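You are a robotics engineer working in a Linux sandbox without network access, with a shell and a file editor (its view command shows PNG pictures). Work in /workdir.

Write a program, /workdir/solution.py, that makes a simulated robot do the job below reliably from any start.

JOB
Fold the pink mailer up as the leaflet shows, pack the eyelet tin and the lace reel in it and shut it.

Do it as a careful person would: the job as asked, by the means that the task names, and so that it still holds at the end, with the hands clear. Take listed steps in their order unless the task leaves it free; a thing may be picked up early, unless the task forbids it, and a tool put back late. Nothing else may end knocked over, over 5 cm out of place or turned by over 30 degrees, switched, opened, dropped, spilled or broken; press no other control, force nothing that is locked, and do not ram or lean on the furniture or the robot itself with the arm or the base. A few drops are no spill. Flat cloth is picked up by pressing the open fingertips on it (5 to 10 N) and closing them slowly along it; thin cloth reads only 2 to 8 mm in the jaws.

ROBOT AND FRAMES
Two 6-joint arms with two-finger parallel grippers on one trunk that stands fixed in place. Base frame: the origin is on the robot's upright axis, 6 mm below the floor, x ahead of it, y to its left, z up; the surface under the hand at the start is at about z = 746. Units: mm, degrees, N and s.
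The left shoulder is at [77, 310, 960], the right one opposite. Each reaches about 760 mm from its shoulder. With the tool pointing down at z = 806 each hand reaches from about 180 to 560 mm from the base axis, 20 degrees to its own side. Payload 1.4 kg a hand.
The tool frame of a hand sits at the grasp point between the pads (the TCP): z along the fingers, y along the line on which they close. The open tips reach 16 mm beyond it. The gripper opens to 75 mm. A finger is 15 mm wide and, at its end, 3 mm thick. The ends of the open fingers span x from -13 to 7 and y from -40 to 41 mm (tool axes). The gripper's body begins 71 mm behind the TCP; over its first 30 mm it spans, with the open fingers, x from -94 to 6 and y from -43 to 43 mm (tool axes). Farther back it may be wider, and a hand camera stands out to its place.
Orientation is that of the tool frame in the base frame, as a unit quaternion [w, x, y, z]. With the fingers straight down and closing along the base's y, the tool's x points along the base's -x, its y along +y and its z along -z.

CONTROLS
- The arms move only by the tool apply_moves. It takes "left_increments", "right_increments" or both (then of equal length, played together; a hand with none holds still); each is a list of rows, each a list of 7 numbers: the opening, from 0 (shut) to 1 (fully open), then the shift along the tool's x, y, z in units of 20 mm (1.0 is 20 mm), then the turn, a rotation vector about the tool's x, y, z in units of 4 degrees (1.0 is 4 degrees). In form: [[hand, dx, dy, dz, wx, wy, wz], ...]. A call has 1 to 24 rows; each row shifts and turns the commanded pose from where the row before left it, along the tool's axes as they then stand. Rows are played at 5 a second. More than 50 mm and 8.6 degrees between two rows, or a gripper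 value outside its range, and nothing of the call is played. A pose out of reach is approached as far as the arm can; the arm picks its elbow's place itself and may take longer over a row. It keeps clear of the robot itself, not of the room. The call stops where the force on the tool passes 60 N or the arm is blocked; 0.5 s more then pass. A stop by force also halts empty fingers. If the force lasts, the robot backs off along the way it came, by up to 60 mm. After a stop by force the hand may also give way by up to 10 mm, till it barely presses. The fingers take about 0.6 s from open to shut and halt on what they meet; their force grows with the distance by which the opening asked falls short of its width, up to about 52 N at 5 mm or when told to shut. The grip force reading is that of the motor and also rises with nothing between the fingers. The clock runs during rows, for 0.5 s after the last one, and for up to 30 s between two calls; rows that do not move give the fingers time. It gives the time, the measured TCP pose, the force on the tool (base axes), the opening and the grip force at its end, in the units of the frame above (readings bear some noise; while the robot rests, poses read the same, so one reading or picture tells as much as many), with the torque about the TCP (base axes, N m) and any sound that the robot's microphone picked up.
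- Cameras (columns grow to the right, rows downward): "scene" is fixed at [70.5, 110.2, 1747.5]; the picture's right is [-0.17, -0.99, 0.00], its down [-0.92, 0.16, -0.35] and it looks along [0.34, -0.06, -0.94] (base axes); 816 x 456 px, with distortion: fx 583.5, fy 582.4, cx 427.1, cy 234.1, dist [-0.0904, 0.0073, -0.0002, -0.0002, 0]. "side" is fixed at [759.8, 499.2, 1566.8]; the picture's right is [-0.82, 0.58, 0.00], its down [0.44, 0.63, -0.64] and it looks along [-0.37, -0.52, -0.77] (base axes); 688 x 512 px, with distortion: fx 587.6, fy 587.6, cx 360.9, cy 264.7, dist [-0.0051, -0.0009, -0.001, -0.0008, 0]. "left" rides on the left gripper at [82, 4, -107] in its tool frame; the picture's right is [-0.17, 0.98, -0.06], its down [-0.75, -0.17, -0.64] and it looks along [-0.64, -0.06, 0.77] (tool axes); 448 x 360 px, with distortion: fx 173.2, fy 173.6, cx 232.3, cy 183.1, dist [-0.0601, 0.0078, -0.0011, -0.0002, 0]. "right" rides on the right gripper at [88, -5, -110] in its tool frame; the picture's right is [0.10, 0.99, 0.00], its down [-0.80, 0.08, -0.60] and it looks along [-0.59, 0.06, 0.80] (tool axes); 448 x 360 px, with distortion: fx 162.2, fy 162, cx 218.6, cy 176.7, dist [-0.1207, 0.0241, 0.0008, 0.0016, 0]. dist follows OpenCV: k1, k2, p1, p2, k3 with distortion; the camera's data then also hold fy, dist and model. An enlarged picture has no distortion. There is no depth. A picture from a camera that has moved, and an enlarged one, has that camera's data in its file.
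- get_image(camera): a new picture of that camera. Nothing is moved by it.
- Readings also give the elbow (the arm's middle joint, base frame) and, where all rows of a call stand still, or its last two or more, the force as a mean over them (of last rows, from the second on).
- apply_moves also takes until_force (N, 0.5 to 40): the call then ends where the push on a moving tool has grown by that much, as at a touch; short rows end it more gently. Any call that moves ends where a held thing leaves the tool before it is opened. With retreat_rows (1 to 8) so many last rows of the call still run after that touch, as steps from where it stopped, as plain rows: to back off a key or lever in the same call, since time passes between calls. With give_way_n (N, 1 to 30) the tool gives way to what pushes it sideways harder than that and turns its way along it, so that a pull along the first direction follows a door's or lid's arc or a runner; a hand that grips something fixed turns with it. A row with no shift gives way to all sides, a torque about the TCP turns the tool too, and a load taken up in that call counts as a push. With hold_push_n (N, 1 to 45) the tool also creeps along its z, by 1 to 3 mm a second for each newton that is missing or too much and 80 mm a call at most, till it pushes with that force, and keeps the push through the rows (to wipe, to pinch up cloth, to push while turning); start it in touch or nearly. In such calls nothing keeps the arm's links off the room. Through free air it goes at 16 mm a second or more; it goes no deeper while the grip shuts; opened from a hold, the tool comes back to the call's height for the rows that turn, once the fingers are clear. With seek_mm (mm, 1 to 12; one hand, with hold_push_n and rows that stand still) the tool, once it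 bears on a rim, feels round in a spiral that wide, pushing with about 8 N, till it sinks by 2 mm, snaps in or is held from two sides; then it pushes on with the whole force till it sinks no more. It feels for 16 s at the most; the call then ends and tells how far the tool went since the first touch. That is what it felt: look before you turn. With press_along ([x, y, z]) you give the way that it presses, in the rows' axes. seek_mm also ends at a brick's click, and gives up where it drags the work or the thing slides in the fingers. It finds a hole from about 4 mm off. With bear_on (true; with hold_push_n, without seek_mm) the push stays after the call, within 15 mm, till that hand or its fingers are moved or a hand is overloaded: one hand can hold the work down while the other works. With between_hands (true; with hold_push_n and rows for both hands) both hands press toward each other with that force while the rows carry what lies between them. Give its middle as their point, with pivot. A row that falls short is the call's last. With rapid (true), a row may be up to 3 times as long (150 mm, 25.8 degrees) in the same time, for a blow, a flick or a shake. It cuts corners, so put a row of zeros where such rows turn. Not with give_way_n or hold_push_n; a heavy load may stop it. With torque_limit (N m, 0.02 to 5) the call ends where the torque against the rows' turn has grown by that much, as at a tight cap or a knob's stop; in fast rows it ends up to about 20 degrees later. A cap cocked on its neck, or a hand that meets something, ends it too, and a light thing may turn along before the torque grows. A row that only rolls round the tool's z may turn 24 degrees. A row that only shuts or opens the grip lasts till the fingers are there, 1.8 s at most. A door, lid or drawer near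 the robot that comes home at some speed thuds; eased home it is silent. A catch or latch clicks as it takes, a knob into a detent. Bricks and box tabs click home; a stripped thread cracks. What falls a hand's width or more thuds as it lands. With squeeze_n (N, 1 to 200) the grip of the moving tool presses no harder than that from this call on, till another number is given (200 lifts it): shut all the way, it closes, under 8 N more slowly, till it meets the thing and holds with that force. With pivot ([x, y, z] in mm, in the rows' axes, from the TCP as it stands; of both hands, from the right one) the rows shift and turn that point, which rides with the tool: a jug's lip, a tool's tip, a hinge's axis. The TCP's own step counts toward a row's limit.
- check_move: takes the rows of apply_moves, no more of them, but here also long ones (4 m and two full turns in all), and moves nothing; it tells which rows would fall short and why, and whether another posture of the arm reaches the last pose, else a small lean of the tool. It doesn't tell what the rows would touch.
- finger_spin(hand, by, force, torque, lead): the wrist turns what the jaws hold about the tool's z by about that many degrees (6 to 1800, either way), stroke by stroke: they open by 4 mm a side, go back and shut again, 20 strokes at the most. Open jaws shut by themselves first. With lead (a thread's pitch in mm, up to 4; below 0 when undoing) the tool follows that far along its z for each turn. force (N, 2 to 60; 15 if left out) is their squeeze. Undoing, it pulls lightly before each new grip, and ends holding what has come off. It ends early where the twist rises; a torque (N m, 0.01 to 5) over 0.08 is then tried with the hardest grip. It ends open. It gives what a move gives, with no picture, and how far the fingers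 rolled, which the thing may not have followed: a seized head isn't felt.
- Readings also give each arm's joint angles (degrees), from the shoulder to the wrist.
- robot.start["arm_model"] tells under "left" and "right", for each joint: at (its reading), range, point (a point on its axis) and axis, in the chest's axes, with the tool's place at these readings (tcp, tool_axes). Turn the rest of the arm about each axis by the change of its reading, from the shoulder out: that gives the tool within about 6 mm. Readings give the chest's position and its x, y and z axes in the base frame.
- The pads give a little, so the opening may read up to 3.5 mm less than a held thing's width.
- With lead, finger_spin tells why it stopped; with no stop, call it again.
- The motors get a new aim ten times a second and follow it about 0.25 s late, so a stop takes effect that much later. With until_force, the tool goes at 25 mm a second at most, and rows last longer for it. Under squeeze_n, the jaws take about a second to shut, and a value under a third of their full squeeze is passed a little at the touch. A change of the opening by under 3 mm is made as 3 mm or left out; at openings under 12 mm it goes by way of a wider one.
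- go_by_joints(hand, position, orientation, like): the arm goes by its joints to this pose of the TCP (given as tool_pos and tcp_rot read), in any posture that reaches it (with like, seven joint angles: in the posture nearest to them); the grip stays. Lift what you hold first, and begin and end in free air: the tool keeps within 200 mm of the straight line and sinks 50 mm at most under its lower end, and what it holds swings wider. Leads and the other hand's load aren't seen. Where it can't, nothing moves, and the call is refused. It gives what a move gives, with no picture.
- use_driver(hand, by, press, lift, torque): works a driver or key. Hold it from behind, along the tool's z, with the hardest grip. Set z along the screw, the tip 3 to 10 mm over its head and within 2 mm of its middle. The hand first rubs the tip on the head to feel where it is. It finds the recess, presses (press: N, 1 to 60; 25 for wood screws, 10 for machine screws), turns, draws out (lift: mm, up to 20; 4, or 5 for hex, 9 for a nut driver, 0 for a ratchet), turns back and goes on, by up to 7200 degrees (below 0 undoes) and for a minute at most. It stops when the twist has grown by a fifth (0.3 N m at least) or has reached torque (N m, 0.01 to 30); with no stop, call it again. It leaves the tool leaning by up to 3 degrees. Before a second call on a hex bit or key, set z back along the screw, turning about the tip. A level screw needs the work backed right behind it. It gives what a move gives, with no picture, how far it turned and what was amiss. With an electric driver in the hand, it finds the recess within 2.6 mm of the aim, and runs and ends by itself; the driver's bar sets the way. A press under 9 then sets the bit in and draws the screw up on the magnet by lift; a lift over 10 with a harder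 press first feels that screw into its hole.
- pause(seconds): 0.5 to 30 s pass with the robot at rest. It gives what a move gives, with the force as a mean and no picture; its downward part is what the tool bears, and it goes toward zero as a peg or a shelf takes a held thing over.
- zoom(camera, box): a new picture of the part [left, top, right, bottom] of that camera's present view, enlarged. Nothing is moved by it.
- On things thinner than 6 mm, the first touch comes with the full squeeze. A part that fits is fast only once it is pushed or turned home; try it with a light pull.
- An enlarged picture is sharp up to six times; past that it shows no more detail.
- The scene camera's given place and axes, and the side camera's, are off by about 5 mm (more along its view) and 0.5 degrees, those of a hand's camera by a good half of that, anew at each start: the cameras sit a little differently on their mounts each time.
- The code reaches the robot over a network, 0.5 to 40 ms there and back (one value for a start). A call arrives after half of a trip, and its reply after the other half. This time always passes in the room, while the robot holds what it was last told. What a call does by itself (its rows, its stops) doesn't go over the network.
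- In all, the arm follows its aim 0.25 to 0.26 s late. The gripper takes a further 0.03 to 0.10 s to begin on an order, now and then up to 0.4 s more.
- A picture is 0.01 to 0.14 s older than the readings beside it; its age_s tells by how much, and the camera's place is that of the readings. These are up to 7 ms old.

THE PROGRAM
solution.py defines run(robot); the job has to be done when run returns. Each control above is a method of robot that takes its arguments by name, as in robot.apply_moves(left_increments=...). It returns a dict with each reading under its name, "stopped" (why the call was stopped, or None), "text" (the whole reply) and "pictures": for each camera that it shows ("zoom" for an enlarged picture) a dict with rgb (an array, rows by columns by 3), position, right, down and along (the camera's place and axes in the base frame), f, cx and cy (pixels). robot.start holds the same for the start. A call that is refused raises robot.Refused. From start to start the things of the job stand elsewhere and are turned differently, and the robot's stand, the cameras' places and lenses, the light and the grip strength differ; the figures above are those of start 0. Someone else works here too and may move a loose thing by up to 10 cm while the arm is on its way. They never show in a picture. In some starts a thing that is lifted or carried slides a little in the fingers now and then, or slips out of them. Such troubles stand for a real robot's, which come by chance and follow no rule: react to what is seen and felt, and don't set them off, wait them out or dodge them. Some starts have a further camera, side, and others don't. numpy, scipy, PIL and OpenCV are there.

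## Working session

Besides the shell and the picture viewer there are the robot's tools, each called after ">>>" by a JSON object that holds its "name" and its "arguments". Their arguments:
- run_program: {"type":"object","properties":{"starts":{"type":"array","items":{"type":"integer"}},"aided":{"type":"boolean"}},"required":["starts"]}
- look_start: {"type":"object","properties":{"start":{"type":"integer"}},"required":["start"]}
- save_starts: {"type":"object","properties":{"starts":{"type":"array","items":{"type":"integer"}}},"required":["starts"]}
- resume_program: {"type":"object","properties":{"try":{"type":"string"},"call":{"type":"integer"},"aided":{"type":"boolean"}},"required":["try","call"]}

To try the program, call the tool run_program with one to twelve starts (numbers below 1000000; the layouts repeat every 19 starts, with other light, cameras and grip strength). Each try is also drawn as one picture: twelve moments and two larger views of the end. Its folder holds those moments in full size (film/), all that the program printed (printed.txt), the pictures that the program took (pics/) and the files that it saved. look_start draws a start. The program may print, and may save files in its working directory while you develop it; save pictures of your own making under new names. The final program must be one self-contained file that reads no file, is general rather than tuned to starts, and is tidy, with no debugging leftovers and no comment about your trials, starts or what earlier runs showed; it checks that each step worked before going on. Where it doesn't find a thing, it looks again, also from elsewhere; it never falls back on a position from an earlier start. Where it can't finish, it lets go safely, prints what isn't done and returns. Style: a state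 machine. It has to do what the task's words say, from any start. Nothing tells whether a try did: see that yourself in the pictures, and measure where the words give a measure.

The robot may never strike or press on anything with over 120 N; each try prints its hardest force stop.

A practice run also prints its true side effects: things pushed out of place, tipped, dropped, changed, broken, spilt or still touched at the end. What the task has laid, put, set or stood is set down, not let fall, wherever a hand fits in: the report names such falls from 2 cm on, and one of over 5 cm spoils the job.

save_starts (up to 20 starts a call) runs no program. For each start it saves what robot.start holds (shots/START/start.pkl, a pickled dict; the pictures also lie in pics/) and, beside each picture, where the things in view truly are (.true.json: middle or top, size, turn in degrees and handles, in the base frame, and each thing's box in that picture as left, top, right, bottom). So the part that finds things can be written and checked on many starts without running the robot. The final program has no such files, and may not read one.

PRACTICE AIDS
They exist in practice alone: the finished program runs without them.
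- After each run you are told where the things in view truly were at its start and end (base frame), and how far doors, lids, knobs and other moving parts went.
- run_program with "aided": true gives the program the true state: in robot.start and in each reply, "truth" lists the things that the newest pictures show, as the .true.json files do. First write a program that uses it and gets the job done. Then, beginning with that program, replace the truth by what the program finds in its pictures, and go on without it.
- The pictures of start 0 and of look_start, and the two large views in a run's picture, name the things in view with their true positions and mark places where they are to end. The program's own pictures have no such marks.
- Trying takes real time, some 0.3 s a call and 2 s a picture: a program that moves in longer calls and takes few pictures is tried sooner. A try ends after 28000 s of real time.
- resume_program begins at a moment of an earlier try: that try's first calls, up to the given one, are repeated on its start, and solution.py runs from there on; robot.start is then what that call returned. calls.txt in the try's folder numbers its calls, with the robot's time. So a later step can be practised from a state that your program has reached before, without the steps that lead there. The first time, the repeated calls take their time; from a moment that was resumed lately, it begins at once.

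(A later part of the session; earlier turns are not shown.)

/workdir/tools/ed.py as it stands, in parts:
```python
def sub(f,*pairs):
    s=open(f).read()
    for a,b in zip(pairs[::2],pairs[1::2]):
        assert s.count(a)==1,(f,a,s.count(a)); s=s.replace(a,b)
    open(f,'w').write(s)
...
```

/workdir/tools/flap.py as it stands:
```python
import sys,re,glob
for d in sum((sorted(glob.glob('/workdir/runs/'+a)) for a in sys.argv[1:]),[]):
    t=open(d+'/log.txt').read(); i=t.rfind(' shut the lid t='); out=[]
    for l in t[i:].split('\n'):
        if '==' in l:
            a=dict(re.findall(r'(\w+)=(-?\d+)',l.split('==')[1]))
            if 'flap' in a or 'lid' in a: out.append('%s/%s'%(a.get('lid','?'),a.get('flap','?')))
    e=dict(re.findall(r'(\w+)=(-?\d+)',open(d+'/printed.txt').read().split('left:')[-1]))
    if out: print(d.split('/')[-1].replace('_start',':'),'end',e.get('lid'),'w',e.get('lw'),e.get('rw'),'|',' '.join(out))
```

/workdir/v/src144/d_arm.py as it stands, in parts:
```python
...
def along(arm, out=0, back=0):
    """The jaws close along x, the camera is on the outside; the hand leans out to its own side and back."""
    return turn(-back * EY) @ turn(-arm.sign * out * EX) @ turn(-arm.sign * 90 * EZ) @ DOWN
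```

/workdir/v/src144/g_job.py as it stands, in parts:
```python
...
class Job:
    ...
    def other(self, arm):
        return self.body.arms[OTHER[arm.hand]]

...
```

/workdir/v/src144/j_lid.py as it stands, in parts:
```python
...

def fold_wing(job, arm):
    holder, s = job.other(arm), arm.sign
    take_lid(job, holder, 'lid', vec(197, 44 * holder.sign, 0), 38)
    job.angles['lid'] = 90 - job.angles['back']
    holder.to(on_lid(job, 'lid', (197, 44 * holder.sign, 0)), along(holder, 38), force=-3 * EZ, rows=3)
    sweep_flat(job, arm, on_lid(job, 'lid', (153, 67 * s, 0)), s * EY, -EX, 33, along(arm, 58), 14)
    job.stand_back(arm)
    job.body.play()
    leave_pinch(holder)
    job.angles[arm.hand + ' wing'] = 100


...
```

```bash
cd /workdir && python3 tools/flap.py '09[4-9]_*' '10[6-9]_*' '11[0-7]_*' '119_*' '12[0-6]_*' '13[0-2]_*' '13[4-9]_*' '140_*' '145_*' 2>/dev/null | awk 'NF>10' | cut -c1-220; sed -n 330,345p src/h_fold.py; grep -n "def brace" -A8 src/h_fold.py; sh lt.sh 130_start232 500 60 | grep "^lead\|^tuck\|TEXT" | sed 's/lfe=.*//; s/front=.. back=..//' | head -30
```

```text
094:9 end None w None None | ?/49 ?/49 ?/49 3/82 4/91 4/95 4/104 4/99 4/99 4/99 4/98 ?/56 ?/55
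095:3 end None w None None | 2/50 2/50 ?/50 ?/50 3/77 14/79 28/88 27/95 28/102 25/110 24/116 30/116 29/115 30/115 37/116 44/116 47/116 52/116 61/116 64/116 58/106 83/96
098:9 end None w None None | ?/49 ?/49 ?/49 9/74 19/83 27/91 27/100 28/108 27/115 27/116 27/116 27/116 34/116 37/116 40/116 44/116 47/116 51/116 55/116 61/116 65/116 92/88 92/88
099:3 end None w None None | 2/50 2/50 2/50 2/50 9/67 19/82 26/90 27/96 28/104 27/115 26/117 17/134 17/134 17/134 20/134 23/134 26/134 29/134 34/134 51/130 70/126 79/98 92/88
106:23 end None w None None | ?/48 ?/48 ?/48 ?/48 10/71 22/80 33/84 36/92 35/99 34/106 34/114 28/132 33/132 37/132 43/132 50/132 27/109 27/109
107:27 end None w None None | ?/48 ?/47 ?/47 6/84 7/93 6/92 6/94 6/97 6/95 5/92 ?/56 ?/56
109:23 end None w None None | ?/48 ?/48 ?/48 ?/48 11/70 22/80 34/82 37/88 35/97 35/106 34/114 42/118 51/118 60/118 66/118 92/88 92/88
123:52 end None w None None | ?/48 ?/48 ?/48 ?/48 11/70 23/78 34/83 38/88 37/96 36/107 36/113 40/116 43/116 46/116 49/116 52/116 54/115 57/116 59/116 60/116 61/116 61/116 33/68 32/68
124:52 end None w None None | ?/48 ?/48 ?/48 ?/48 11/71 23/80 32/85 36/90 36/97 35/106 34/117 39/123 44/123 50/123 56/124 64/124 72/103 73/103 92/88
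125:55 end None w None None | ?/48 ?/48 ?/48 10/70 22/79 31/87 34/94 34/103 34/113 33/116 40/111 46/112 54/116 62/115 65/115 70/103 70/103 92/88
126:51 end None w None None | ?/49 ?/49 ?/49 9/72 18/83 28/85 32/89 31/97 31/106 30/116 38/116 47/116 53/116 63/116 74/102 80/98 92/88
130:232 end 91 w 96 96 | ?/49 ?/49 ?/49 8/72 19/81 32/86 35/93 35/101 33/115 33/118 36/128 41/128 44/128 47/128 50/128 53/128 56/128 59/128 60/128 67/104 69/104 91/88 91/88 91/88 91/88
134:240 end 89 w 98 96 | ?/48 ?/48 ?/48 ?/48 8/69 18/81 30/84 34/88 35/94 34/103 34/112 33/116 39/116 43/116 47/115 50/115 54/115 61/117 64/118 64/119 65/119 65/119 65/119 62/104 67/104 92/88
    brace(holder, arm)
    body.play(squeeze_n=22)
    body.pause(SETTING_TIME)
    arm.to(flat + 12 * way + 4 * side, grip=18 + gap / 2, rows=3)
    arm.to(crease - 12 * way + 6 * side, grip=30 + gap / 2, rows=2)
    arm.to(crease + 30 * way + 6 * side, pace=12)
    arm.by(75 * EZ)


def fold_front_ear(job, arm):
    holder, s = job.other(arm), arm.sign
    hold_front_wall(job, holder, 90)
    sweep_flat(job, arm, vec(-49, 75 * s, 18), s * EY, EX, 33, along(arm, 35))
    job.stand_back(arm)
    job.body.play()
    leave_pinch(holder)
24:def brace(holder, arm):
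25-    """Queues for the holding hand the force that meets the other hand's push; half of it if it only presses on the card."""
26-    push = (0.5 if holder.grip else 1) * arm.force @ holder.work[:3, :3]
27-    holder.to(force=(-push[0], -push[1], holder.force[2]), rows=len(arm.queue) - len(holder.queue))
28-
29-
30-def pinch(body, arm, place, squeeze=18):
31-    """Shuts the fingers on one layer of card."""
32-    arm.to(place, grip=0, rows=7)
```

```bash
cd /workdir && python3 - <<'E'
exec(open('tools/ed.py').read())
sub('src/j_lid.py','''def fold_wing(job, arm):
    holder, s = job.other(arm), arm.sign
''','''def fold_wing(job, arm):
    """Folds a wing in. The one beside the reel, where there is more room, is folded so far that the tuck flap will
    stop against it: a flap that is bent farther loses the spring by which it holds the lid."""
    holder, s = job.other(arm), arm.sign
    gap = 10 if s * job.packed.get('lace reel', 0) > 0 else 14
''',"along(arm, 58), 14)","along(arm, 58), gap)")
E
Q=1 N=3 sh mk.sh "" "" ; N=0 sh mk.sh "trace=('shut the lid',),cams=('side',),exact=('left wing','right wing','lid')" ""
```

```text
end
left: [] 
mock time 802
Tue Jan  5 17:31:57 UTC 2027
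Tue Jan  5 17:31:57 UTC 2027
```

>>> {"name": "run_program", "arguments": {"starts": [290,291,293,298,232,265,274], "aided": true}}

```text
start 290: the program ran to its end; ended at 1128 s after 573 calls; force stops 0; side effects: none; picture: runs/149_start290/film.png
truly, at the start (base frame, mm): pink mailer middle [234.0, 114.0, 734.0], turned -90.0 degrees; eyelet tin middle [370.0, 318.0, 741.0], turned -57.0 degrees; pink mailer inside top [238.0, 114.0, 736.0], turned -90.0 degrees; lace reel middle [479.0, 22.0, 741.0], turned 160.0 degrees; yellow baby t-shirt middle [371.0, -384.0, 754.0], its own corners (two of the hem, then the upper outer ends) [[325.0, -472.0, 734.0], [372.0, -450.0, 755.0], [477.0, -446.0, 736.0], [319.0, -299.0, 734.0]], the middle of its top edge [462.0, -398.0, 741.0], 26% lying open; book page middle [255.0, 405.0, 746.0], turned -77.0 degrees; rose button middle [376.0, 397.0, 740.0], turned 149.0 degrees; thumb nut middle [332.0, 436.0, 738.0], turned 47.0 degrees; board rest middle [215.0, 396.0, 738.0], turned -77.0 degrees; pink mailer left inner wall middle [233.0, 290.0, 734.0], turned to -0.0 degrees (shut 90.0, open 0.0); book page middle [175.0, 387.0, 746.0], turned -77.0 degrees; pink mailer left wall top middle [233.0, 257.0, 734.0], turned to -0.0 degrees (shut 90.0, open 0.0); thumb nut middle [373.0, 478.0, 738.0], turned 63.0 degrees; pink mailer left outer wall middle [233.0, 223.0, 734.0], turned to -0.0 degrees (shut 90.0, open 0.0); pink mailer left back ear middle [311.0, 211.0, 734.0], turned to 0.0 degrees (shut 90.0, open 0.0); spacer strip middle [153.0, 465.0, 735.0], turned 8.0 degrees
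truly, at the end (base frame, mm): pink mailer middle [378.0, -25.0, 734.0], turned -90.0 degrees; eyelet tin middle [370.0, 2.0, 744.0], turned -3.0 degrees; lace reel middle [371.0, -53.0, 744.0], turned -168.0 degrees; yellow baby t-shirt middle [371.0, -384.0, 754.0], its own corners (two of the hem, then the upper outer ends) [[325.0, -472.0, 734.0], [372.0, -450.0, 755.0], [477.0, -446.0, 736.0], [319.0, -299.0, 734.0]], the middle of its top edge [462.0, -398.0, 741.0], 26% lying open; pink mailer left wall top middle [379.0, 50.0, 795.0], turned to 94.3 degrees (shut 90.0, open 0.0); pink mailer right wall top middle [378.0, -100.0, 795.0], turned to 87.4 degrees (shut 90.0, open 0.0); pink mailer left outer wall middle [379.0, 54.0, 765.0], turned to 89.6 degrees (shut 90.0, open 0.0); pink mailer left back ear middle [406.0, 50.0, 763.0], turned to 90.1 degrees (shut 90.0, open 0.0); pink mailer right outer wall middle [378.0, -103.0, 765.0], turned to 89.5 degrees (shut 90.0, open 0.0); pink mailer right back ear middle [405.0, -100.0, 763.0], turned to 89.4 degrees (shut 90.0, open 0.0); pink mailer left inner wall middle [379.0, 46.0, 765.0], turned to 85.0 degrees (shut 90.0, open 0.0); pink mailer left lid wing middle [380.0, 39.0, 772.0], turned to 97.1 degrees (shut 90.0, open 0.0); pink mailer right inner wall middle [378.0, -96.0, 766.0], turned to 91.9 degrees (shut 90.0, open 0.0); mailer leaflet middle [616.0, 255.0, 865.0], turned -77.0 degrees; pink mailer right lid wing middle [379.0, -88.0, 772.0], turned to 100.9 degrees (shut 90.0, open 0.0); rose button middle [376.0, 397.0, 740.0], turned 149.0 degrees
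truly, parts that move: pink mailer left inner wall turns from 90 (shut) to 0 (open) degrees: -0 at the start, -0 to 108.8 on the way, 85 at the end; pink mailer left wall top turns from 90 (shut) to 0 (open) degrees: -0 at the start, -0 to 97 on the way, 94.3 at the end; pink mailer left outer wall turns from 90 (shut) to 0 (open) degrees: -0 at the start, -0 to 91.2 on the way, 89.6 at the end; pink mailer left back ear turns from 90 (shut) to 0 (open) degrees: 0 at the start, 0 to 172 on the way, 90.1 at the end; pink mailer left front ear turns from 90 (shut) to 0 (open) degrees: -0 at the start, -5 to 172 on the way, 90 at the end; pink mailer left lid wing turns from 90 (shut) to 0 (open) degrees: 0 at the start, -0.3 to 164.2 on the way, 97.1 at the end; pink mailer back wall turns from 90 (shut) to 0 (open) degrees: -0 at the start, -0.1 to 91.3 on the way, 91 at the end; pink mailer lid turns from 90 (shut) to 0 (open) degrees: -0 at the start, -4.6 to 91.5 on the way, 90.4 at the end
left: [] front=89 back=91 lid=90.4 flap=89 lfe=90 lbe=90 lw=97.1 lo=90 lt=94 li=85 rfe=89 rbe=89 rw=100.9 ro=90 rt=87 ri=92

start 291: the program ran to its end; ended at 106 s after 87 calls; force stops 0; side effects: none; picture: runs/149_start291/film.png
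truly, at the start (base frame, mm): pink mailer middle [429.0, 142.0, 742.0], turned -77.0 degrees; eyelet tin middle [597.0, 7.0, 749.0], turned 24.0 degrees; pink mailer inside top [433.0, 143.0, 743.0], turned -77.0 degrees; lace reel middle [538.0, 385.0, 750.0], turned 135.0 degrees; spacer strip middle [264.0, 632.0, 751.0], turned 13.0 degrees; spacer strip middle [252.0, 566.0, 749.0], turned 37.0 degrees; spacer strip middle [285.0, 539.0, 751.0], turned 12.0 degrees; board rest middle [275.0, 635.0, 745.0], turned 24.0 degrees; spacer strip middle [244.0, 673.0, 751.0], turned 6.0 degrees; spacer strip middle [244.0, 724.0, 751.0], turned 13.0 degrees; book page middle [319.0, 449.0, 754.0], turned -77.0 degrees; book back board middle [406.0, 664.0, 762.0], turned -77.0 degrees; board rest middle [364.0, 460.0, 746.0], turned -77.0 degrees; book page middle [410.0, 470.0, 754.0], turned -77.0 degrees; yellow baby t-shirt middle [543.0, -305.0, 762.0], its own corners (two of the hem, then the upper outer ends) [[501.0, -395.0, 742.0], [546.0, -370.0, 762.0], [651.0, -362.0, 743.0], [486.0, -223.0, 741.0]], the middle of its top edge [634.0, -314.0, 748.0], 26% lying open; thumb nut middle [490.0, 566.0, 746.0], turned 119.0 degrees
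truly, at the end (base frame, mm): pink mailer middle [429.0, 142.0, 742.0], turned -77.0 degrees; eyelet tin middle [638.0, 328.0, 749.0], turned 5.0 degrees; pink mailer inside top [433.0, 143.0, 743.0], turned -77.0 degrees; lace reel middle [538.0, 385.0, 750.0], turned 135.0 degrees; pink mailer left inner wall middle [388.0, 313.0, 742.0], turned to -0.0 degrees (shut 90.0, open 0.0); pink mailer left wall top middle [396.0, 281.0, 742.0], turned to -0.0 degrees (shut 90.0, open 0.0); pink mailer left outer wall middle [404.0, 248.0, 742.0], turned to -0.0 degrees (shut 90.0, open 0.0); pink mailer left back ear middle [482.0, 254.0, 742.0], turned to 0.0 degrees (shut 90.0, open 0.0); book page middle [410.0, 470.0, 754.0], turned -77.0 degrees; pink mailer right inner wall middle [470.0, -29.0, 742.0], turned to -0.0 degrees (shut 90.0, open 0.0); thumb nut middle [507.0, 442.0, 746.0], turned 93.0 degrees; board rest middle [364.0, 460.0, 746.0], turned -77.0 degrees; pink mailer left lid wing middle [561.0, 265.0, 742.0], turned to 0.0 degrees (shut 90.0, open 0.0); book page middle [319.0, 449.0, 754.0], turned -77.0 degrees; pink mailer left front ear middle [331.0, 218.0, 742.0], turned to -0.0 degrees (shut 90.0, open 0.0); pink mailer right wall top middle [462.0, 3.0, 742.0], turned to -0.0 degrees (shut 90.0, open 0.0)
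truly, parts that move: pink mailer left inner wall turns from 90 (shut) to 0 (open) degrees: -0 at the start, -0 to -0 on the way, -0 at the end; pink mailer left wall top turns from 90 (shut) to 0 (open) degrees: -0 at the start, -0 to -0 on the way, -0 at the end; pink mailer left front ear turns from 90 (shut) to 0 (open) degrees: -0 at the start, -0 to -0 on the way, -0 at the end; pink mailer left outer wall turns from 90 (shut) to 0 (open) degrees: -0 at the start, -0 to -0 on the way, -0 at the end; pink mailer left back ear turns from 90 (shut) to 0 (open) degrees: 0 at the start, 0 to 0 on the way, 0 at the end; pink mailer left lid wing turns from 90 (shut) to 0 (open) degrees: 0 at the start, 0 to 0 on the way, 0 at the end; pink mailer back wall turns from 90 (shut) to 0 (open) degrees: -0 at the start, -0 to -0 on the way, -0 at the end; pink mailer lid turns from 90 (shut) to 0 (open) degrees: -0 at the start, -0 to -0 on the way, -0 at the end
left: ['make out how the mailer lies']

start 293: the program ran to its end; ended at 1159 s after 570 calls; force stops 0; side effects: none; picture: runs/149_start293/film.png
truly, at the start (base frame, mm): pink mailer middle [369.0, 134.0, 740.0], turned -69.0 degrees; eyelet tin middle [570.0, 6.0, 746.0], turned -132.0 degrees; pink mailer inside top [373.0, 136.0, 741.0], turned -69.0 degrees; lace reel middle [415.0, 370.0, 747.0], turned 105.0 degrees; spacer strip middle [227.0, 591.0, 747.0], turned 5.0 degrees; spacer strip middle [180.0, 618.0, 751.0], turned 1.0 degrees; spacer strip middle [192.0, 663.0, 749.0], turned 13.0 degrees; board rest middle [158.0, 661.0, 744.0], turned 11.0 degrees; spacer strip middle [182.0, 707.0, 749.0], turned 13.0 degrees; book page middle [248.0, 481.0, 751.0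], turned -77.0 degrees; board rest middle [294.0, 492.0, 743.0], turned -77.0 degrees; book page middle [341.0, 503.0, 751.0], turned -77.0 degrees; book back board middle [333.0, 697.0, 761.0], turned -77.0 degrees; yellow baby t-shirt middle [484.0, -269.0, 760.0], its own corners (two of the hem, then the upper outer ends) [[443.0, -360.0, 740.0], [488.0, -335.0, 760.0], [593.0, -325.0, 741.0], [426.0, -188.0, 739.0]], the middle of its top edge [575.0, -278.0, 747.0], 26% lying open; spacer strip middle [172.0, 751.0, 749.0], turned 13.0 degrees; thumb nut middle [442.0, 607.0, 744.0], turned 113.0 degrees
truly, at the end (base frame, mm): pink mailer middle [379.0, -40.0, 740.0], turned -87.0 degrees; eyelet tin middle [375.0, -13.0, 749.0], turned -177.0 degrees; lace reel middle [379.0, -67.0, 750.0], turned 96.0 degrees; yellow baby t-shirt middle [484.0, -269.0, 760.0], its own corners (two of the hem, then the upper outer ends) [[443.0, -360.0, 740.0], [488.0, -334.0, 760.0], [593.0, -325.0, 741.0], [426.0, -188.0, 739.0]], the middle of its top edge [575.0, -278.0, 747.0], 26% lying open; pink mailer left wall top middle [374.0, 35.0, 801.0], turned to 94.8 degrees (shut 90.0, open 0.0); pink mailer right wall top middle [383.0, -115.0, 801.0], turned to 87.4 degrees (shut 90.0, open 0.0); pink mailer left back ear middle [401.0, 37.0, 768.0], turned to 89.4 degrees (shut 90.0, open 0.0); pink mailer left outer wall middle [374.0, 39.0, 771.0], turned to 89.6 degrees (shut 90.0, open 0.0); pink mailer right outer wall middle [383.0, -118.0, 771.0], turned to 89.5 degrees (shut 90.0, open 0.0); pink mailer right back ear middle [410.0, -113.0, 768.0], turned to 89.4 degrees (shut 90.0, open 0.0); pink mailer left inner wall middle [375.0, 32.0, 771.0], turned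 to 84.5 degrees (shut 90.0, open 0.0); pink mailer right inner wall middle [383.0, -111.0, 772.0], turned to 91.9 degrees (shut 90.0, open 0.0); pink mailer left lid wing middle [377.0, 25.0, 777.0], turned to 95.5 degrees (shut 90.0, open 0.0); pink mailer right front ear middle [355.0, -116.0, 769.0], turned to 89.4 degrees (shut 90.0, open 0.0); pink mailer right lid wing middle [384.0, -103.0, 777.0], turned to 99.5 degrees (shut 90.0, open 0.0); pink mailer left front ear middle [346.0, 34.0, 769.0], turned to 89.4 degrees (shut 90.0, open 0.0)
truly, parts that move: pink mailer left inner wall turns from 90 (shut) to 0 (open) degrees: -0 at the start, -0 to 109.4 on the way, 84.5 at the end; pink mailer left wall top turns from 90 (shut) to 0 (open) degrees: -0 at the start, -0 to 95 on the way, 94.8 at the end; pink mailer left outer wall turns from 90 (shut) to 0 (open) degrees: -0 at the start, -0 to 91.6 on the way, 89.6 at the end; pink mailer left front ear turns from 90 (shut) to 0 (open) degrees: -0 at the start, -11 to 172 on the way, 89.4 at the end; pink mailer left back ear turns from 90 (shut) to 0 (open) degrees: 0 at the start, 0 to 172 on the way, 89.4 at the end; pink mailer left lid wing turns from 90 (shut) to 0 (open) degrees: 0 at the start, -1.1 to 170.4 on the way, 95.5 at the end; pink mailer back wall turns from 90 (shut) to 0 (open) degrees: -0 at the start, -0 to 91.3 on the way, 91.2 at the end; pink mailer lid turns from 90 (shut) to 0 (open) degrees: -0 at the start, -4.6 to 91.5 on the way, 91.5 at the end
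left: [] front=89 back=91 lid=91.5 flap=88 lfe=89 lbe=89 lw=95.5 lo=90 lt=95 li=84 rfe=89 rbe=89 rw=99.5 ro=90 rt=87 ri=92

start 298: the program ran to its end; ended at 1111 s after 564 calls; force stops 0; side effects: none; picture: runs/149_start298/film.png
truly, at the start (base frame, mm): pink mailer middle [290.0, 125.0, 746.0], turned -91.0 degrees; eyelet tin middle [420.0, -139.0, 753.0], turned 141.0 degrees; pink mailer inside top [294.0, 125.0, 748.0], turned -91.0 degrees; lace reel middle [412.0, 330.0, 754.0], turned 23.0 degrees; pink mailer right wall top middle [287.0, -18.0, 746.0], turned to -0.0 degrees (shut 90.0, open 0.0); pink mailer right outer wall middle [287.0, 16.0, 746.0], turned to -0.0 degrees (shut 90.0, open 0.0); pink mailer right inner wall middle [286.0, -51.0, 746.0], turned to -0.0 degrees (shut 90.0, open 0.0); pink mailer right front ear middle [210.0, 30.0, 746.0], turned to -0.0 degrees (shut 90.0, open 0.0); pink mailer right back ear middle [366.0, 27.0, 746.0], turned to 0.0 degrees (shut 90.0, open 0.0); spacer strip middle [167.0, 516.0, 752.0], turned 12.0 degrees; spacer strip middle [156.0, 564.0, 756.0], turned 13.0 degrees; book page middle [192.0, 419.0, 758.0], turned -85.0 degrees; book page middle [276.0, 426.0, 758.0], turned -85.0 degrees; board rest middle [234.0, 423.0, 750.0], turned -85.0 degrees; spacer strip middle [165.0, 624.0, 756.0], turned 12.0 degrees; pink mailer front wall middle [211.0, 127.0, 746.0], turned to 0.0 degrees (shut 90.0, open 0.0)
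truly, at the end (base frame, mm): pink mailer middle [383.0, -27.0, 746.0], turned -91.0 degrees; eyelet tin middle [384.0, -59.0, 756.0], turned -179.0 degrees; pink mailer inside top [387.0, -27.0, 748.0], turned -91.0 degrees; lace reel middle [382.0, 1.0, 757.0], turned 15.0 degrees; yellow baby t-shirt middle [425.0, -325.0, 766.0], its own corners (two of the hem, then the upper outer ends) [[384.0, -416.0, 746.0], [429.0, -391.0, 766.0], [535.0, -382.0, 748.0], [369.0, -243.0, 746.0]], the middle of its top edge [517.0, -335.0, 753.0], 26% lying open; pink mailer right wall top middle [382.0, -102.0, 807.0], turned to 86.4 degrees (shut 90.0, open 0.0); pink mailer left wall top middle [384.0, 48.0, 807.0], turned to 87.1 degrees (shut 90.0, open 0.0); pink mailer right outer wall middle [382.0, -106.0, 777.0], turned to 89.6 degrees (shut 90.0, open 0.0); pink mailer right back ear middle [409.0, -102.0, 775.0], turned to 89.9 degrees (shut 90.0, open 0.0); pink mailer left outer wall middle [384.0, 51.0, 777.0], turned to 89.6 degrees (shut 90.0, open 0.0); pink mailer right inner wall middle [382.0, -99.0, 778.0], turned to 92.9 degrees (shut 90.0, open 0.0); pink mailer left back ear middle [411.0, 48.0, 775.0], turned to 89.6 degrees (shut 90.0, open 0.0); pink mailer right lid wing middle [384.0, -92.0, 783.0], turned to 96.9 degrees (shut 90.0, open 0.0); pink mailer left inner wall middle [384.0, 44.0, 778.0], turned to 92.2 degrees (shut 90.0, open 0.0); pink mailer right front ear middle [354.0, -102.0, 775.0], turned to 90.0 degrees (shut 90.0, open 0.0); pink mailer left front ear middle [356.0, 48.0, 775.0], turned to 89.8 degrees (shut 90.0, open 0.0)
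truly, parts that move: pink mailer right wall top turns from 90 (shut) to 0 (open) degrees: -0 at the start, -0 to 98.7 on the way, 86.4 at the end; pink mailer right outer wall turns from 90 (shut) to 0 (open) degrees: -0 at the start, -0 to 90.7 on the way, 89.6 at the end; pink mailer right inner wall turns from 90 (shut) to 0 (open) degrees: -0 at the start, -0 to 110.3 on the way, 92.9 at the end; pink mailer right front ear turns from 90 (shut) to 0 (open) degrees: -0 at the start, -9.7 to 172 on the way, 90 at the end; pink mailer right back ear turns from 90 (shut) to 0 (open) degrees: 0 at the start, 0 to 172 on the way, 89.9 at the end; pink mailer front wall turns from 90 (shut) to 0 (open) degrees: 0 at the start, 0 to 139.5 on the way, 89.1 at the end; pink mailer left inner wall turns from 90 (shut) to 0 (open) degrees: -0 at the start, -0 to 109.5 on the way, 92.2 at the end; pink mailer left wall top turns from 90 (shut) to 0 (open) degrees: -0 at the start, -0 to 92.3 on the way, 87.1 at the end
left: [] front=89 back=91 lid=91.5 flap=88 lfe=90 lbe=90 lw=100.6 lo=90 lt=87 li=92 rfe=90 rbe=90 rw=96.9 ro=90 rt=86 ri=93

start 232: the program ran to its end; ended at 1107 s after 575 calls; force stops 0; side effects: none; picture: runs/149_start232/film.png
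truly, at the start (base frame, mm): pink mailer middle [436.0, -11.0, 743.0], turned -81.0 degrees; eyelet tin middle [687.0, 296.0, 750.0], turned -120.0 degrees; pink mailer inside top [440.0, -11.0, 745.0], turned -81.0 degrees; lace reel middle [616.0, -177.0, 751.0], turned -180.0 degrees; yellow baby t-shirt middle [452.0, -408.0, 763.0], its own corners (two of the hem, then the upper outer ends) [[387.0, -483.0, 743.0], [438.0, -472.0, 763.0], [541.0, -493.0, 745.0], [421.0, -313.0, 743.0]], the middle of its top edge [537.0, -442.0, 750.0], 26% lying open; spacer strip middle [440.0, 521.0, 754.0], turned -3.0 degrees; spacer strip middle [437.0, 474.0, 744.0], turned -3.0 degrees; spacer strip middle [443.0, 569.0, 754.0], turned -3.0 degrees; board rest middle [422.0, 603.0, 747.0], turned 20.0 degrees; book page middle [461.0, 335.0, 755.0], turned -114.0 degrees; spacer strip middle [446.0, 617.0, 753.0], turned -4.0 degrees; spacer strip middle [448.0, 665.0, 751.0], turned -4.0 degrees; board rest middle [502.0, 316.0, 746.0], turned -114.0 degrees; book page middle [543.0, 298.0, 755.0], turned -114.0 degrees; thumb nut middle [582.0, 389.0, 748.0], turned 45.0 degrees; pink mailer right inner wall middle [463.0, -185.0, 743.0], turned to -0.0 degrees (shut 90.0, open 0.0)
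truly, at the end (base frame, mm): pink mailer middle [386.0, -33.0, 743.0], turned -96.0 degrees; eyelet tin middle [385.0, -4.0, 753.0], turned 174.0 degrees; pink mailer inside top [390.0, -34.0, 745.0], turned -96.0 degrees; lace reel middle [386.0, -62.0, 754.0], turned 162.0 degrees; book page middle [461.0, 335.0, 755.0], turned -114.0 degrees; yellow baby t-shirt middle [452.0, -408.0, 763.0], its own corners (two of the hem, then the upper outer ends) [[387.0, -483.0, 743.0], [438.0, -472.0, 763.0], [541.0, -493.0, 745.0], [421.0, -313.0, 743.0]], the middle of its top edge [537.0, -442.0, 750.0], 26% lying open; pink mailer left wall top middle [394.0, 42.0, 804.0], turned to 94.2 degrees (shut 90.0, open 0.0); board rest middle [502.0, 316.0, 746.0], turned -114.0 degrees; pink mailer right wall top middle [378.0, -108.0, 804.0], turned to 88.4 degrees (shut 90.0, open 0.0); book page middle [543.0, 298.0, 755.0], turned -114.0 degrees; pink mailer left outer wall middle [395.0, 45.0, 774.0], turned to 89.6 degrees (shut 90.0, open 0.0); pink mailer right outer wall middle [378.0, -111.0, 774.0], turned to 89.5 degrees (shut 90.0, open 0.0); pink mailer left front ear middle [366.0, 44.0, 772.0], turned to 89.9 degrees (shut 90.0, open 0.0); pink mailer left back ear middle [421.0, 38.0, 772.0], turned to 89.9 degrees (shut 90.0, open 0.0); pink mailer left inner wall middle [394.0, 38.0, 774.0], turned to 85.1 degrees (shut 90.0, open 0.0); pink mailer right inner wall middle [379.0, -104.0, 775.0], turned to 90.9 degrees (shut 90.0, open 0.0)
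truly, parts that move: pink mailer right inner wall turns from 90 (shut) to 0 (open) degrees: -0 at the start, -0 to 109.7 on the way, 90.9 at the end; pink mailer left inner wall turns from 90 (shut) to 0 (open) degrees: -0 at the start, -0 to 109.6 on the way, 85.1 at the end; pink mailer left wall top turns from 90 (shut) to 0 (open) degrees: -0 at the start, -0.1 to 94.8 on the way, 94.2 at the end; pink mailer left outer wall turns from 90 (shut) to 0 (open) degrees: -0 at the start, -0 to 91 on the way, 89.6 at the end; pink mailer left back ear turns from 90 (shut) to 0 (open) degrees: 0 at the start, 0 to 172 on the way, 89.9 at the end; pink mailer left front ear turns from 90 (shut) to 0 (open) degrees: -0 at the start, -3.6 to 172 on the way, 89.9 at the end; pink mailer left lid wing turns from 90 (shut) to 0 (open) degrees: 0 at the start, -0.9 to 168 on the way, 96.1 at the end; pink mailer back wall turns from 90 (shut) to 0 (open) degrees: -0 at the start, -0 to 91.3 on the way, 91.2 at the end
left: [] front=89 back=91 lid=91.5 flap=88 lfe=90 lbe=90 lw=96.1 lo=90 lt=94 li=85 rfe=89 rbe=89 rw=101.5 ro=90 rt=88 ri=91

start 265: the program ran to its end; ended at 1081 s after 543 calls; force stops 0; side effects: none; picture: runs/149_start265/film.png
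truly, at the start (base frame, mm): pink mailer middle [304.0, 71.0, 734.0], turned -125.0 degrees; eyelet tin middle [524.0, 195.0, 742.0], turned -126.0 degrees; pink mailer inside top [307.0, 69.0, 736.0], turned -125.0 degrees; lace reel middle [372.0, -297.0, 742.0], turned 16.0 degrees; pink mailer left wall top middle [386.0, 188.0, 734.0], turned to -0.0 degrees (shut 90.0, open 0.0); pink mailer left outer wall middle [366.0, 161.0, 734.0], turned to -0.0 degrees (shut 90.0, open 0.0); pink mailer left front ear middle [295.0, 195.0, 734.0], turned to -0.0 degrees (shut 90.0, open 0.0); pink mailer left inner wall middle [405.0, 215.0, 734.0], turned to -0.0 degrees (shut 90.0, open 0.0); book page middle [388.0, 314.0, 747.0], turned -105.0 degrees; pink mailer right back ear middle [312.0, -52.0, 734.0], turned to 0.0 degrees (shut 90.0, open 0.0); pink mailer right lid wing middle [381.0, -92.0, 734.0], turned to 0.0 degrees (shut 90.0, open 0.0); board rest middle [343.0, 326.0, 738.0], turned -105.0 degrees; book page middle [298.0, 338.0, 747.0], turned -105.0 degrees; pink mailer left back ear middle [423.0, 105.0, 734.0], turned to 0.0 degrees (shut 90.0, open 0.0); pink mailer front wall middle [239.0, 117.0, 734.0], turned to 0.0 degrees (shut 90.0, open 0.0); pink mailer right inner wall middle [202.0, -72.0, 734.0], turned to -0.0 degrees (shut 90.0, open 0.0)
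truly, at the end (base frame, mm): pink mailer middle [377.0, -28.0, 734.0], turned -92.0 degrees; eyelet tin middle [376.0, 5.0, 745.0], turned -176.0 degrees; pink mailer inside top [381.0, -28.0, 736.0], turned -92.0 degrees; lace reel middle [376.0, -55.0, 745.0], turned 15.0 degrees; book page middle [389.0, 314.0, 747.0], turned -103.0 degrees; board rest middle [343.0, 326.0, 738.0], turned -105.0 degrees; pink mailer left wall top middle [380.0, 47.0, 795.0], turned to 94.8 degrees (shut 90.0, open 0.0); pink mailer right wall top middle [374.0, -103.0, 795.0], turned to 89.0 degrees (shut 90.0, open 0.0); pink mailer left outer wall middle [380.0, 50.0, 765.0], turned to 89.6 degrees (shut 90.0, open 0.0); book page middle [298.0, 338.0, 747.0], turned -105.0 degrees; pink mailer left back ear middle [407.0, 46.0, 763.0], turned to 89.4 degrees (shut 90.0, open 0.0); pink mailer right outer wall middle [374.0, -107.0, 765.0], turned to 89.5 degrees (shut 90.0, open 0.0); pink mailer right back ear middle [401.0, -104.0, 763.0], turned to 89.4 degrees (shut 90.0, open 0.0); pink mailer left inner wall middle [380.0, 43.0, 765.0], turned to 84.5 degrees (shut 90.0, open 0.0); pink mailer left front ear middle [352.0, 48.0, 764.0], turned to 89.4 degrees (shut 90.0, open 0.0); pink mailer left lid wing middle [381.0, 36.0, 771.0], turned to 96.1 degrees (shut 90.0, open 0.0)
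truly, parts that move: pink mailer left wall top turns from 90 (shut) to 0 (open) degrees: -0 at the start, -0 to 96.1 on the way, 94.8 at the end; pink mailer left outer wall turns from 90 (shut) to 0 (open) degrees: -0 at the start, -0.4 to 91.1 on the way, 89.6 at the end; pink mailer left front ear turns from 90 (shut) to 0 (open) degrees: -0 at the start, -14.9 to 172 on the way, 89.4 at the end; pink mailer left inner wall turns from 90 (shut) to 0 (open) degrees: -0 at the start, -0 to 109.6 on the way, 84.5 at the end; pink mailer right back ear turns from 90 (shut) to 0 (open) degrees: 0 at the start, 0 to 172 on the way, 89.4 at the end; pink mailer right lid wing turns from 90 (shut) to 0 (open) degrees: 0 at the start, -0.6 to 172 on the way, 100.5 at the end; pink mailer left back ear turns from 90 (shut) to 0 (open) degrees: 0 at the start, 0 to 172 on the way, 89.4 at the end; pink mailer front wall turns from 90 (shut) to 0 (open) degrees: 0 at the start, 0 to 142 on the way, 89.2 at the end
left: [] front=89 back=91 lid=91.5 flap=88 lfe=89 lbe=89 lw=96.1 lo=90 lt=95 li=84 rfe=89 rbe=89 rw=100.5 ro=90 rt=89 ri=90

start 274: the program ran to its end; ended at 1115 s after 569 calls; force stops 0; side effects: none; picture: runs/149_start274/film.png
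truly, at the start (base frame, mm): pink mailer middle [369.0, 134.0, 740.0], turned -69.0 degrees; eyelet tin middle [570.0, 6.0, 746.0], turned -132.0 degrees; pink mailer inside top [373.0, 136.0, 741.0], turned -69.0 degrees; lace reel middle [415.0, 370.0, 747.0], turned 105.0 degrees; pink mailer left inner wall middle [307.0, 299.0, 740.0], turned to -0.0 degrees (shut 90.0, open 0.0); pink mailer left wall top middle [319.0, 268.0, 740.0], turned to -0.0 degrees (shut 90.0, open 0.0); pink mailer left outer wall middle [331.0, 236.0, 740.0], turned to -0.0 degrees (shut 90.0, open 0.0); pink mailer left back ear middle [408.0, 252.0, 740.0], turned to 0.0 degrees (shut 90.0, open 0.0); yellow baby t-shirt middle [484.0, -269.0, 760.0], its own corners (two of the hem, then the upper outer ends) [[443.0, -360.0, 740.0], [488.0, -335.0, 760.0], [593.0, -325.0, 741.0], [426.0, -188.0, 739.0]], the middle of its top edge [575.0, -278.0, 747.0], 26% lying open; pink mailer left front ear middle [262.0, 197.0, 740.0], turned to -0.0 degrees (shut 90.0, open 0.0); pink mailer left lid wing middle [485.0, 273.0, 740.0], turned to 0.0 degrees (shut 90.0, open 0.0); book page middle [341.0, 503.0, 751.0], turned -77.0 degrees; book page middle [248.0, 481.0, 751.0], turned -77.0 degrees; board rest middle [295.0, 492.0, 743.0], turned -77.0 degrees; thumb nut middle [430.0, 479.0, 744.0], turned 132.0 degrees; pink mailer back wall middle [444.0, 162.0, 740.0], turned to -0.0 degrees (shut 90.0, open 0.0)
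truly, at the end (base frame, mm): pink mailer middle [383.0, -21.0, 740.0], turned -89.0 degrees; eyelet tin middle [374.0, 7.0, 749.0], turned 179.0 degrees; pink mailer inside top [387.0, -21.0, 741.0], turned -89.0 degrees; lace reel middle [375.0, -47.0, 750.0], turned 99.0 degrees; yellow baby t-shirt middle [484.0, -269.0, 759.0], its own corners (two of the hem, then the upper outer ends) [[443.0, -360.0, 740.0], [488.0, -334.0, 757.0], [593.0, -325.0, 740.0], [426.0, -190.0, 739.0]], the middle of its top edge [574.0, -278.0, 746.0], 26% lying open; pink mailer left wall top middle [381.0, 54.0, 801.0], turned to 94.8 degrees (shut 90.0, open 0.0); pink mailer right wall top middle [385.0, -96.0, 801.0], turned to 86.9 degrees (shut 90.0, open 0.0); pink mailer left outer wall middle [381.0, 57.0, 771.0], turned to 89.6 degrees (shut 90.0, open 0.0); pink mailer left back ear middle [408.0, 54.0, 769.0], turned to 90.0 degrees (shut 90.0, open 0.0); pink mailer left inner wall middle [381.0, 50.0, 771.0], turned to 84.5 degrees (shut 90.0, open 0.0); pink mailer left lid wing middle [382.0, 43.0, 779.0], turned to 98.2 degrees (shut 90.0, open 0.0); pink mailer right outer wall middle [385.0, -100.0, 771.0], turned to 89.5 degrees (shut 90.0, open 0.0); pink mailer left front ear middle [353.0, 53.0, 769.0], turned to 90.0 degrees (shut 90.0, open 0.0); pink mailer right back ear middle [412.0, -95.0, 769.0], turned to 89.4 degrees (shut 90.0, open 0.0); pink mailer right inner wall middle [385.0, -92.0, 772.0], turned to 92.4 degrees (shut 90.0, open 0.0); pink mailer right front ear middle [357.0, -97.0, 769.0], turned to 89.4 degrees (shut 90.0, open 0.0)
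truly, parts that move: pink mailer left inner wall turns from 90 (shut) to 0 (open) degrees: -0 at the start, -0.1 to 109.5 on the way, 84.5 at the end; pink mailer left wall top turns from 90 (shut) to 0 (open) degrees: -0 at the start, -0.1 to 97.5 on the way, 94.8 at the end; pink mailer left outer wall turns from 90 (shut) to 0 (open) degrees: -0 at the start, -0 to 91.8 on the way, 89.6 at the end; pink mailer left back ear turns from 90 (shut) to 0 (open) degrees: 0 at the start, 0 to 172 on the way, 90 at the end; pink mailer left front ear turns from 90 (shut) to 0 (open) degrees: -0 at the start, -12 to 172 on the way, 90 at the end; pink mailer left lid wing turns from 90 (shut) to 0 (open) degrees: 0 at the start, -1 to 172 on the way, 98.2 at the end; pink mailer back wall turns from 90 (shut) to 0 (open) degrees: -0 at the start, -0 to 91.3 on the way, 91 at the end; pink mailer lid turns from 90 (shut) to 0 (open) degrees: -0 at the start, -6.3 to 91.5 on the way, 88.6 at the end
left: [] front=89 back=91 lid=88.6 flap=91 lfe=90 lbe=90 lw=98.2 lo=90 lt=95 li=84 rfe=89 rbe=89 rw=97.3 ro=90 rt=87 ri=92
```

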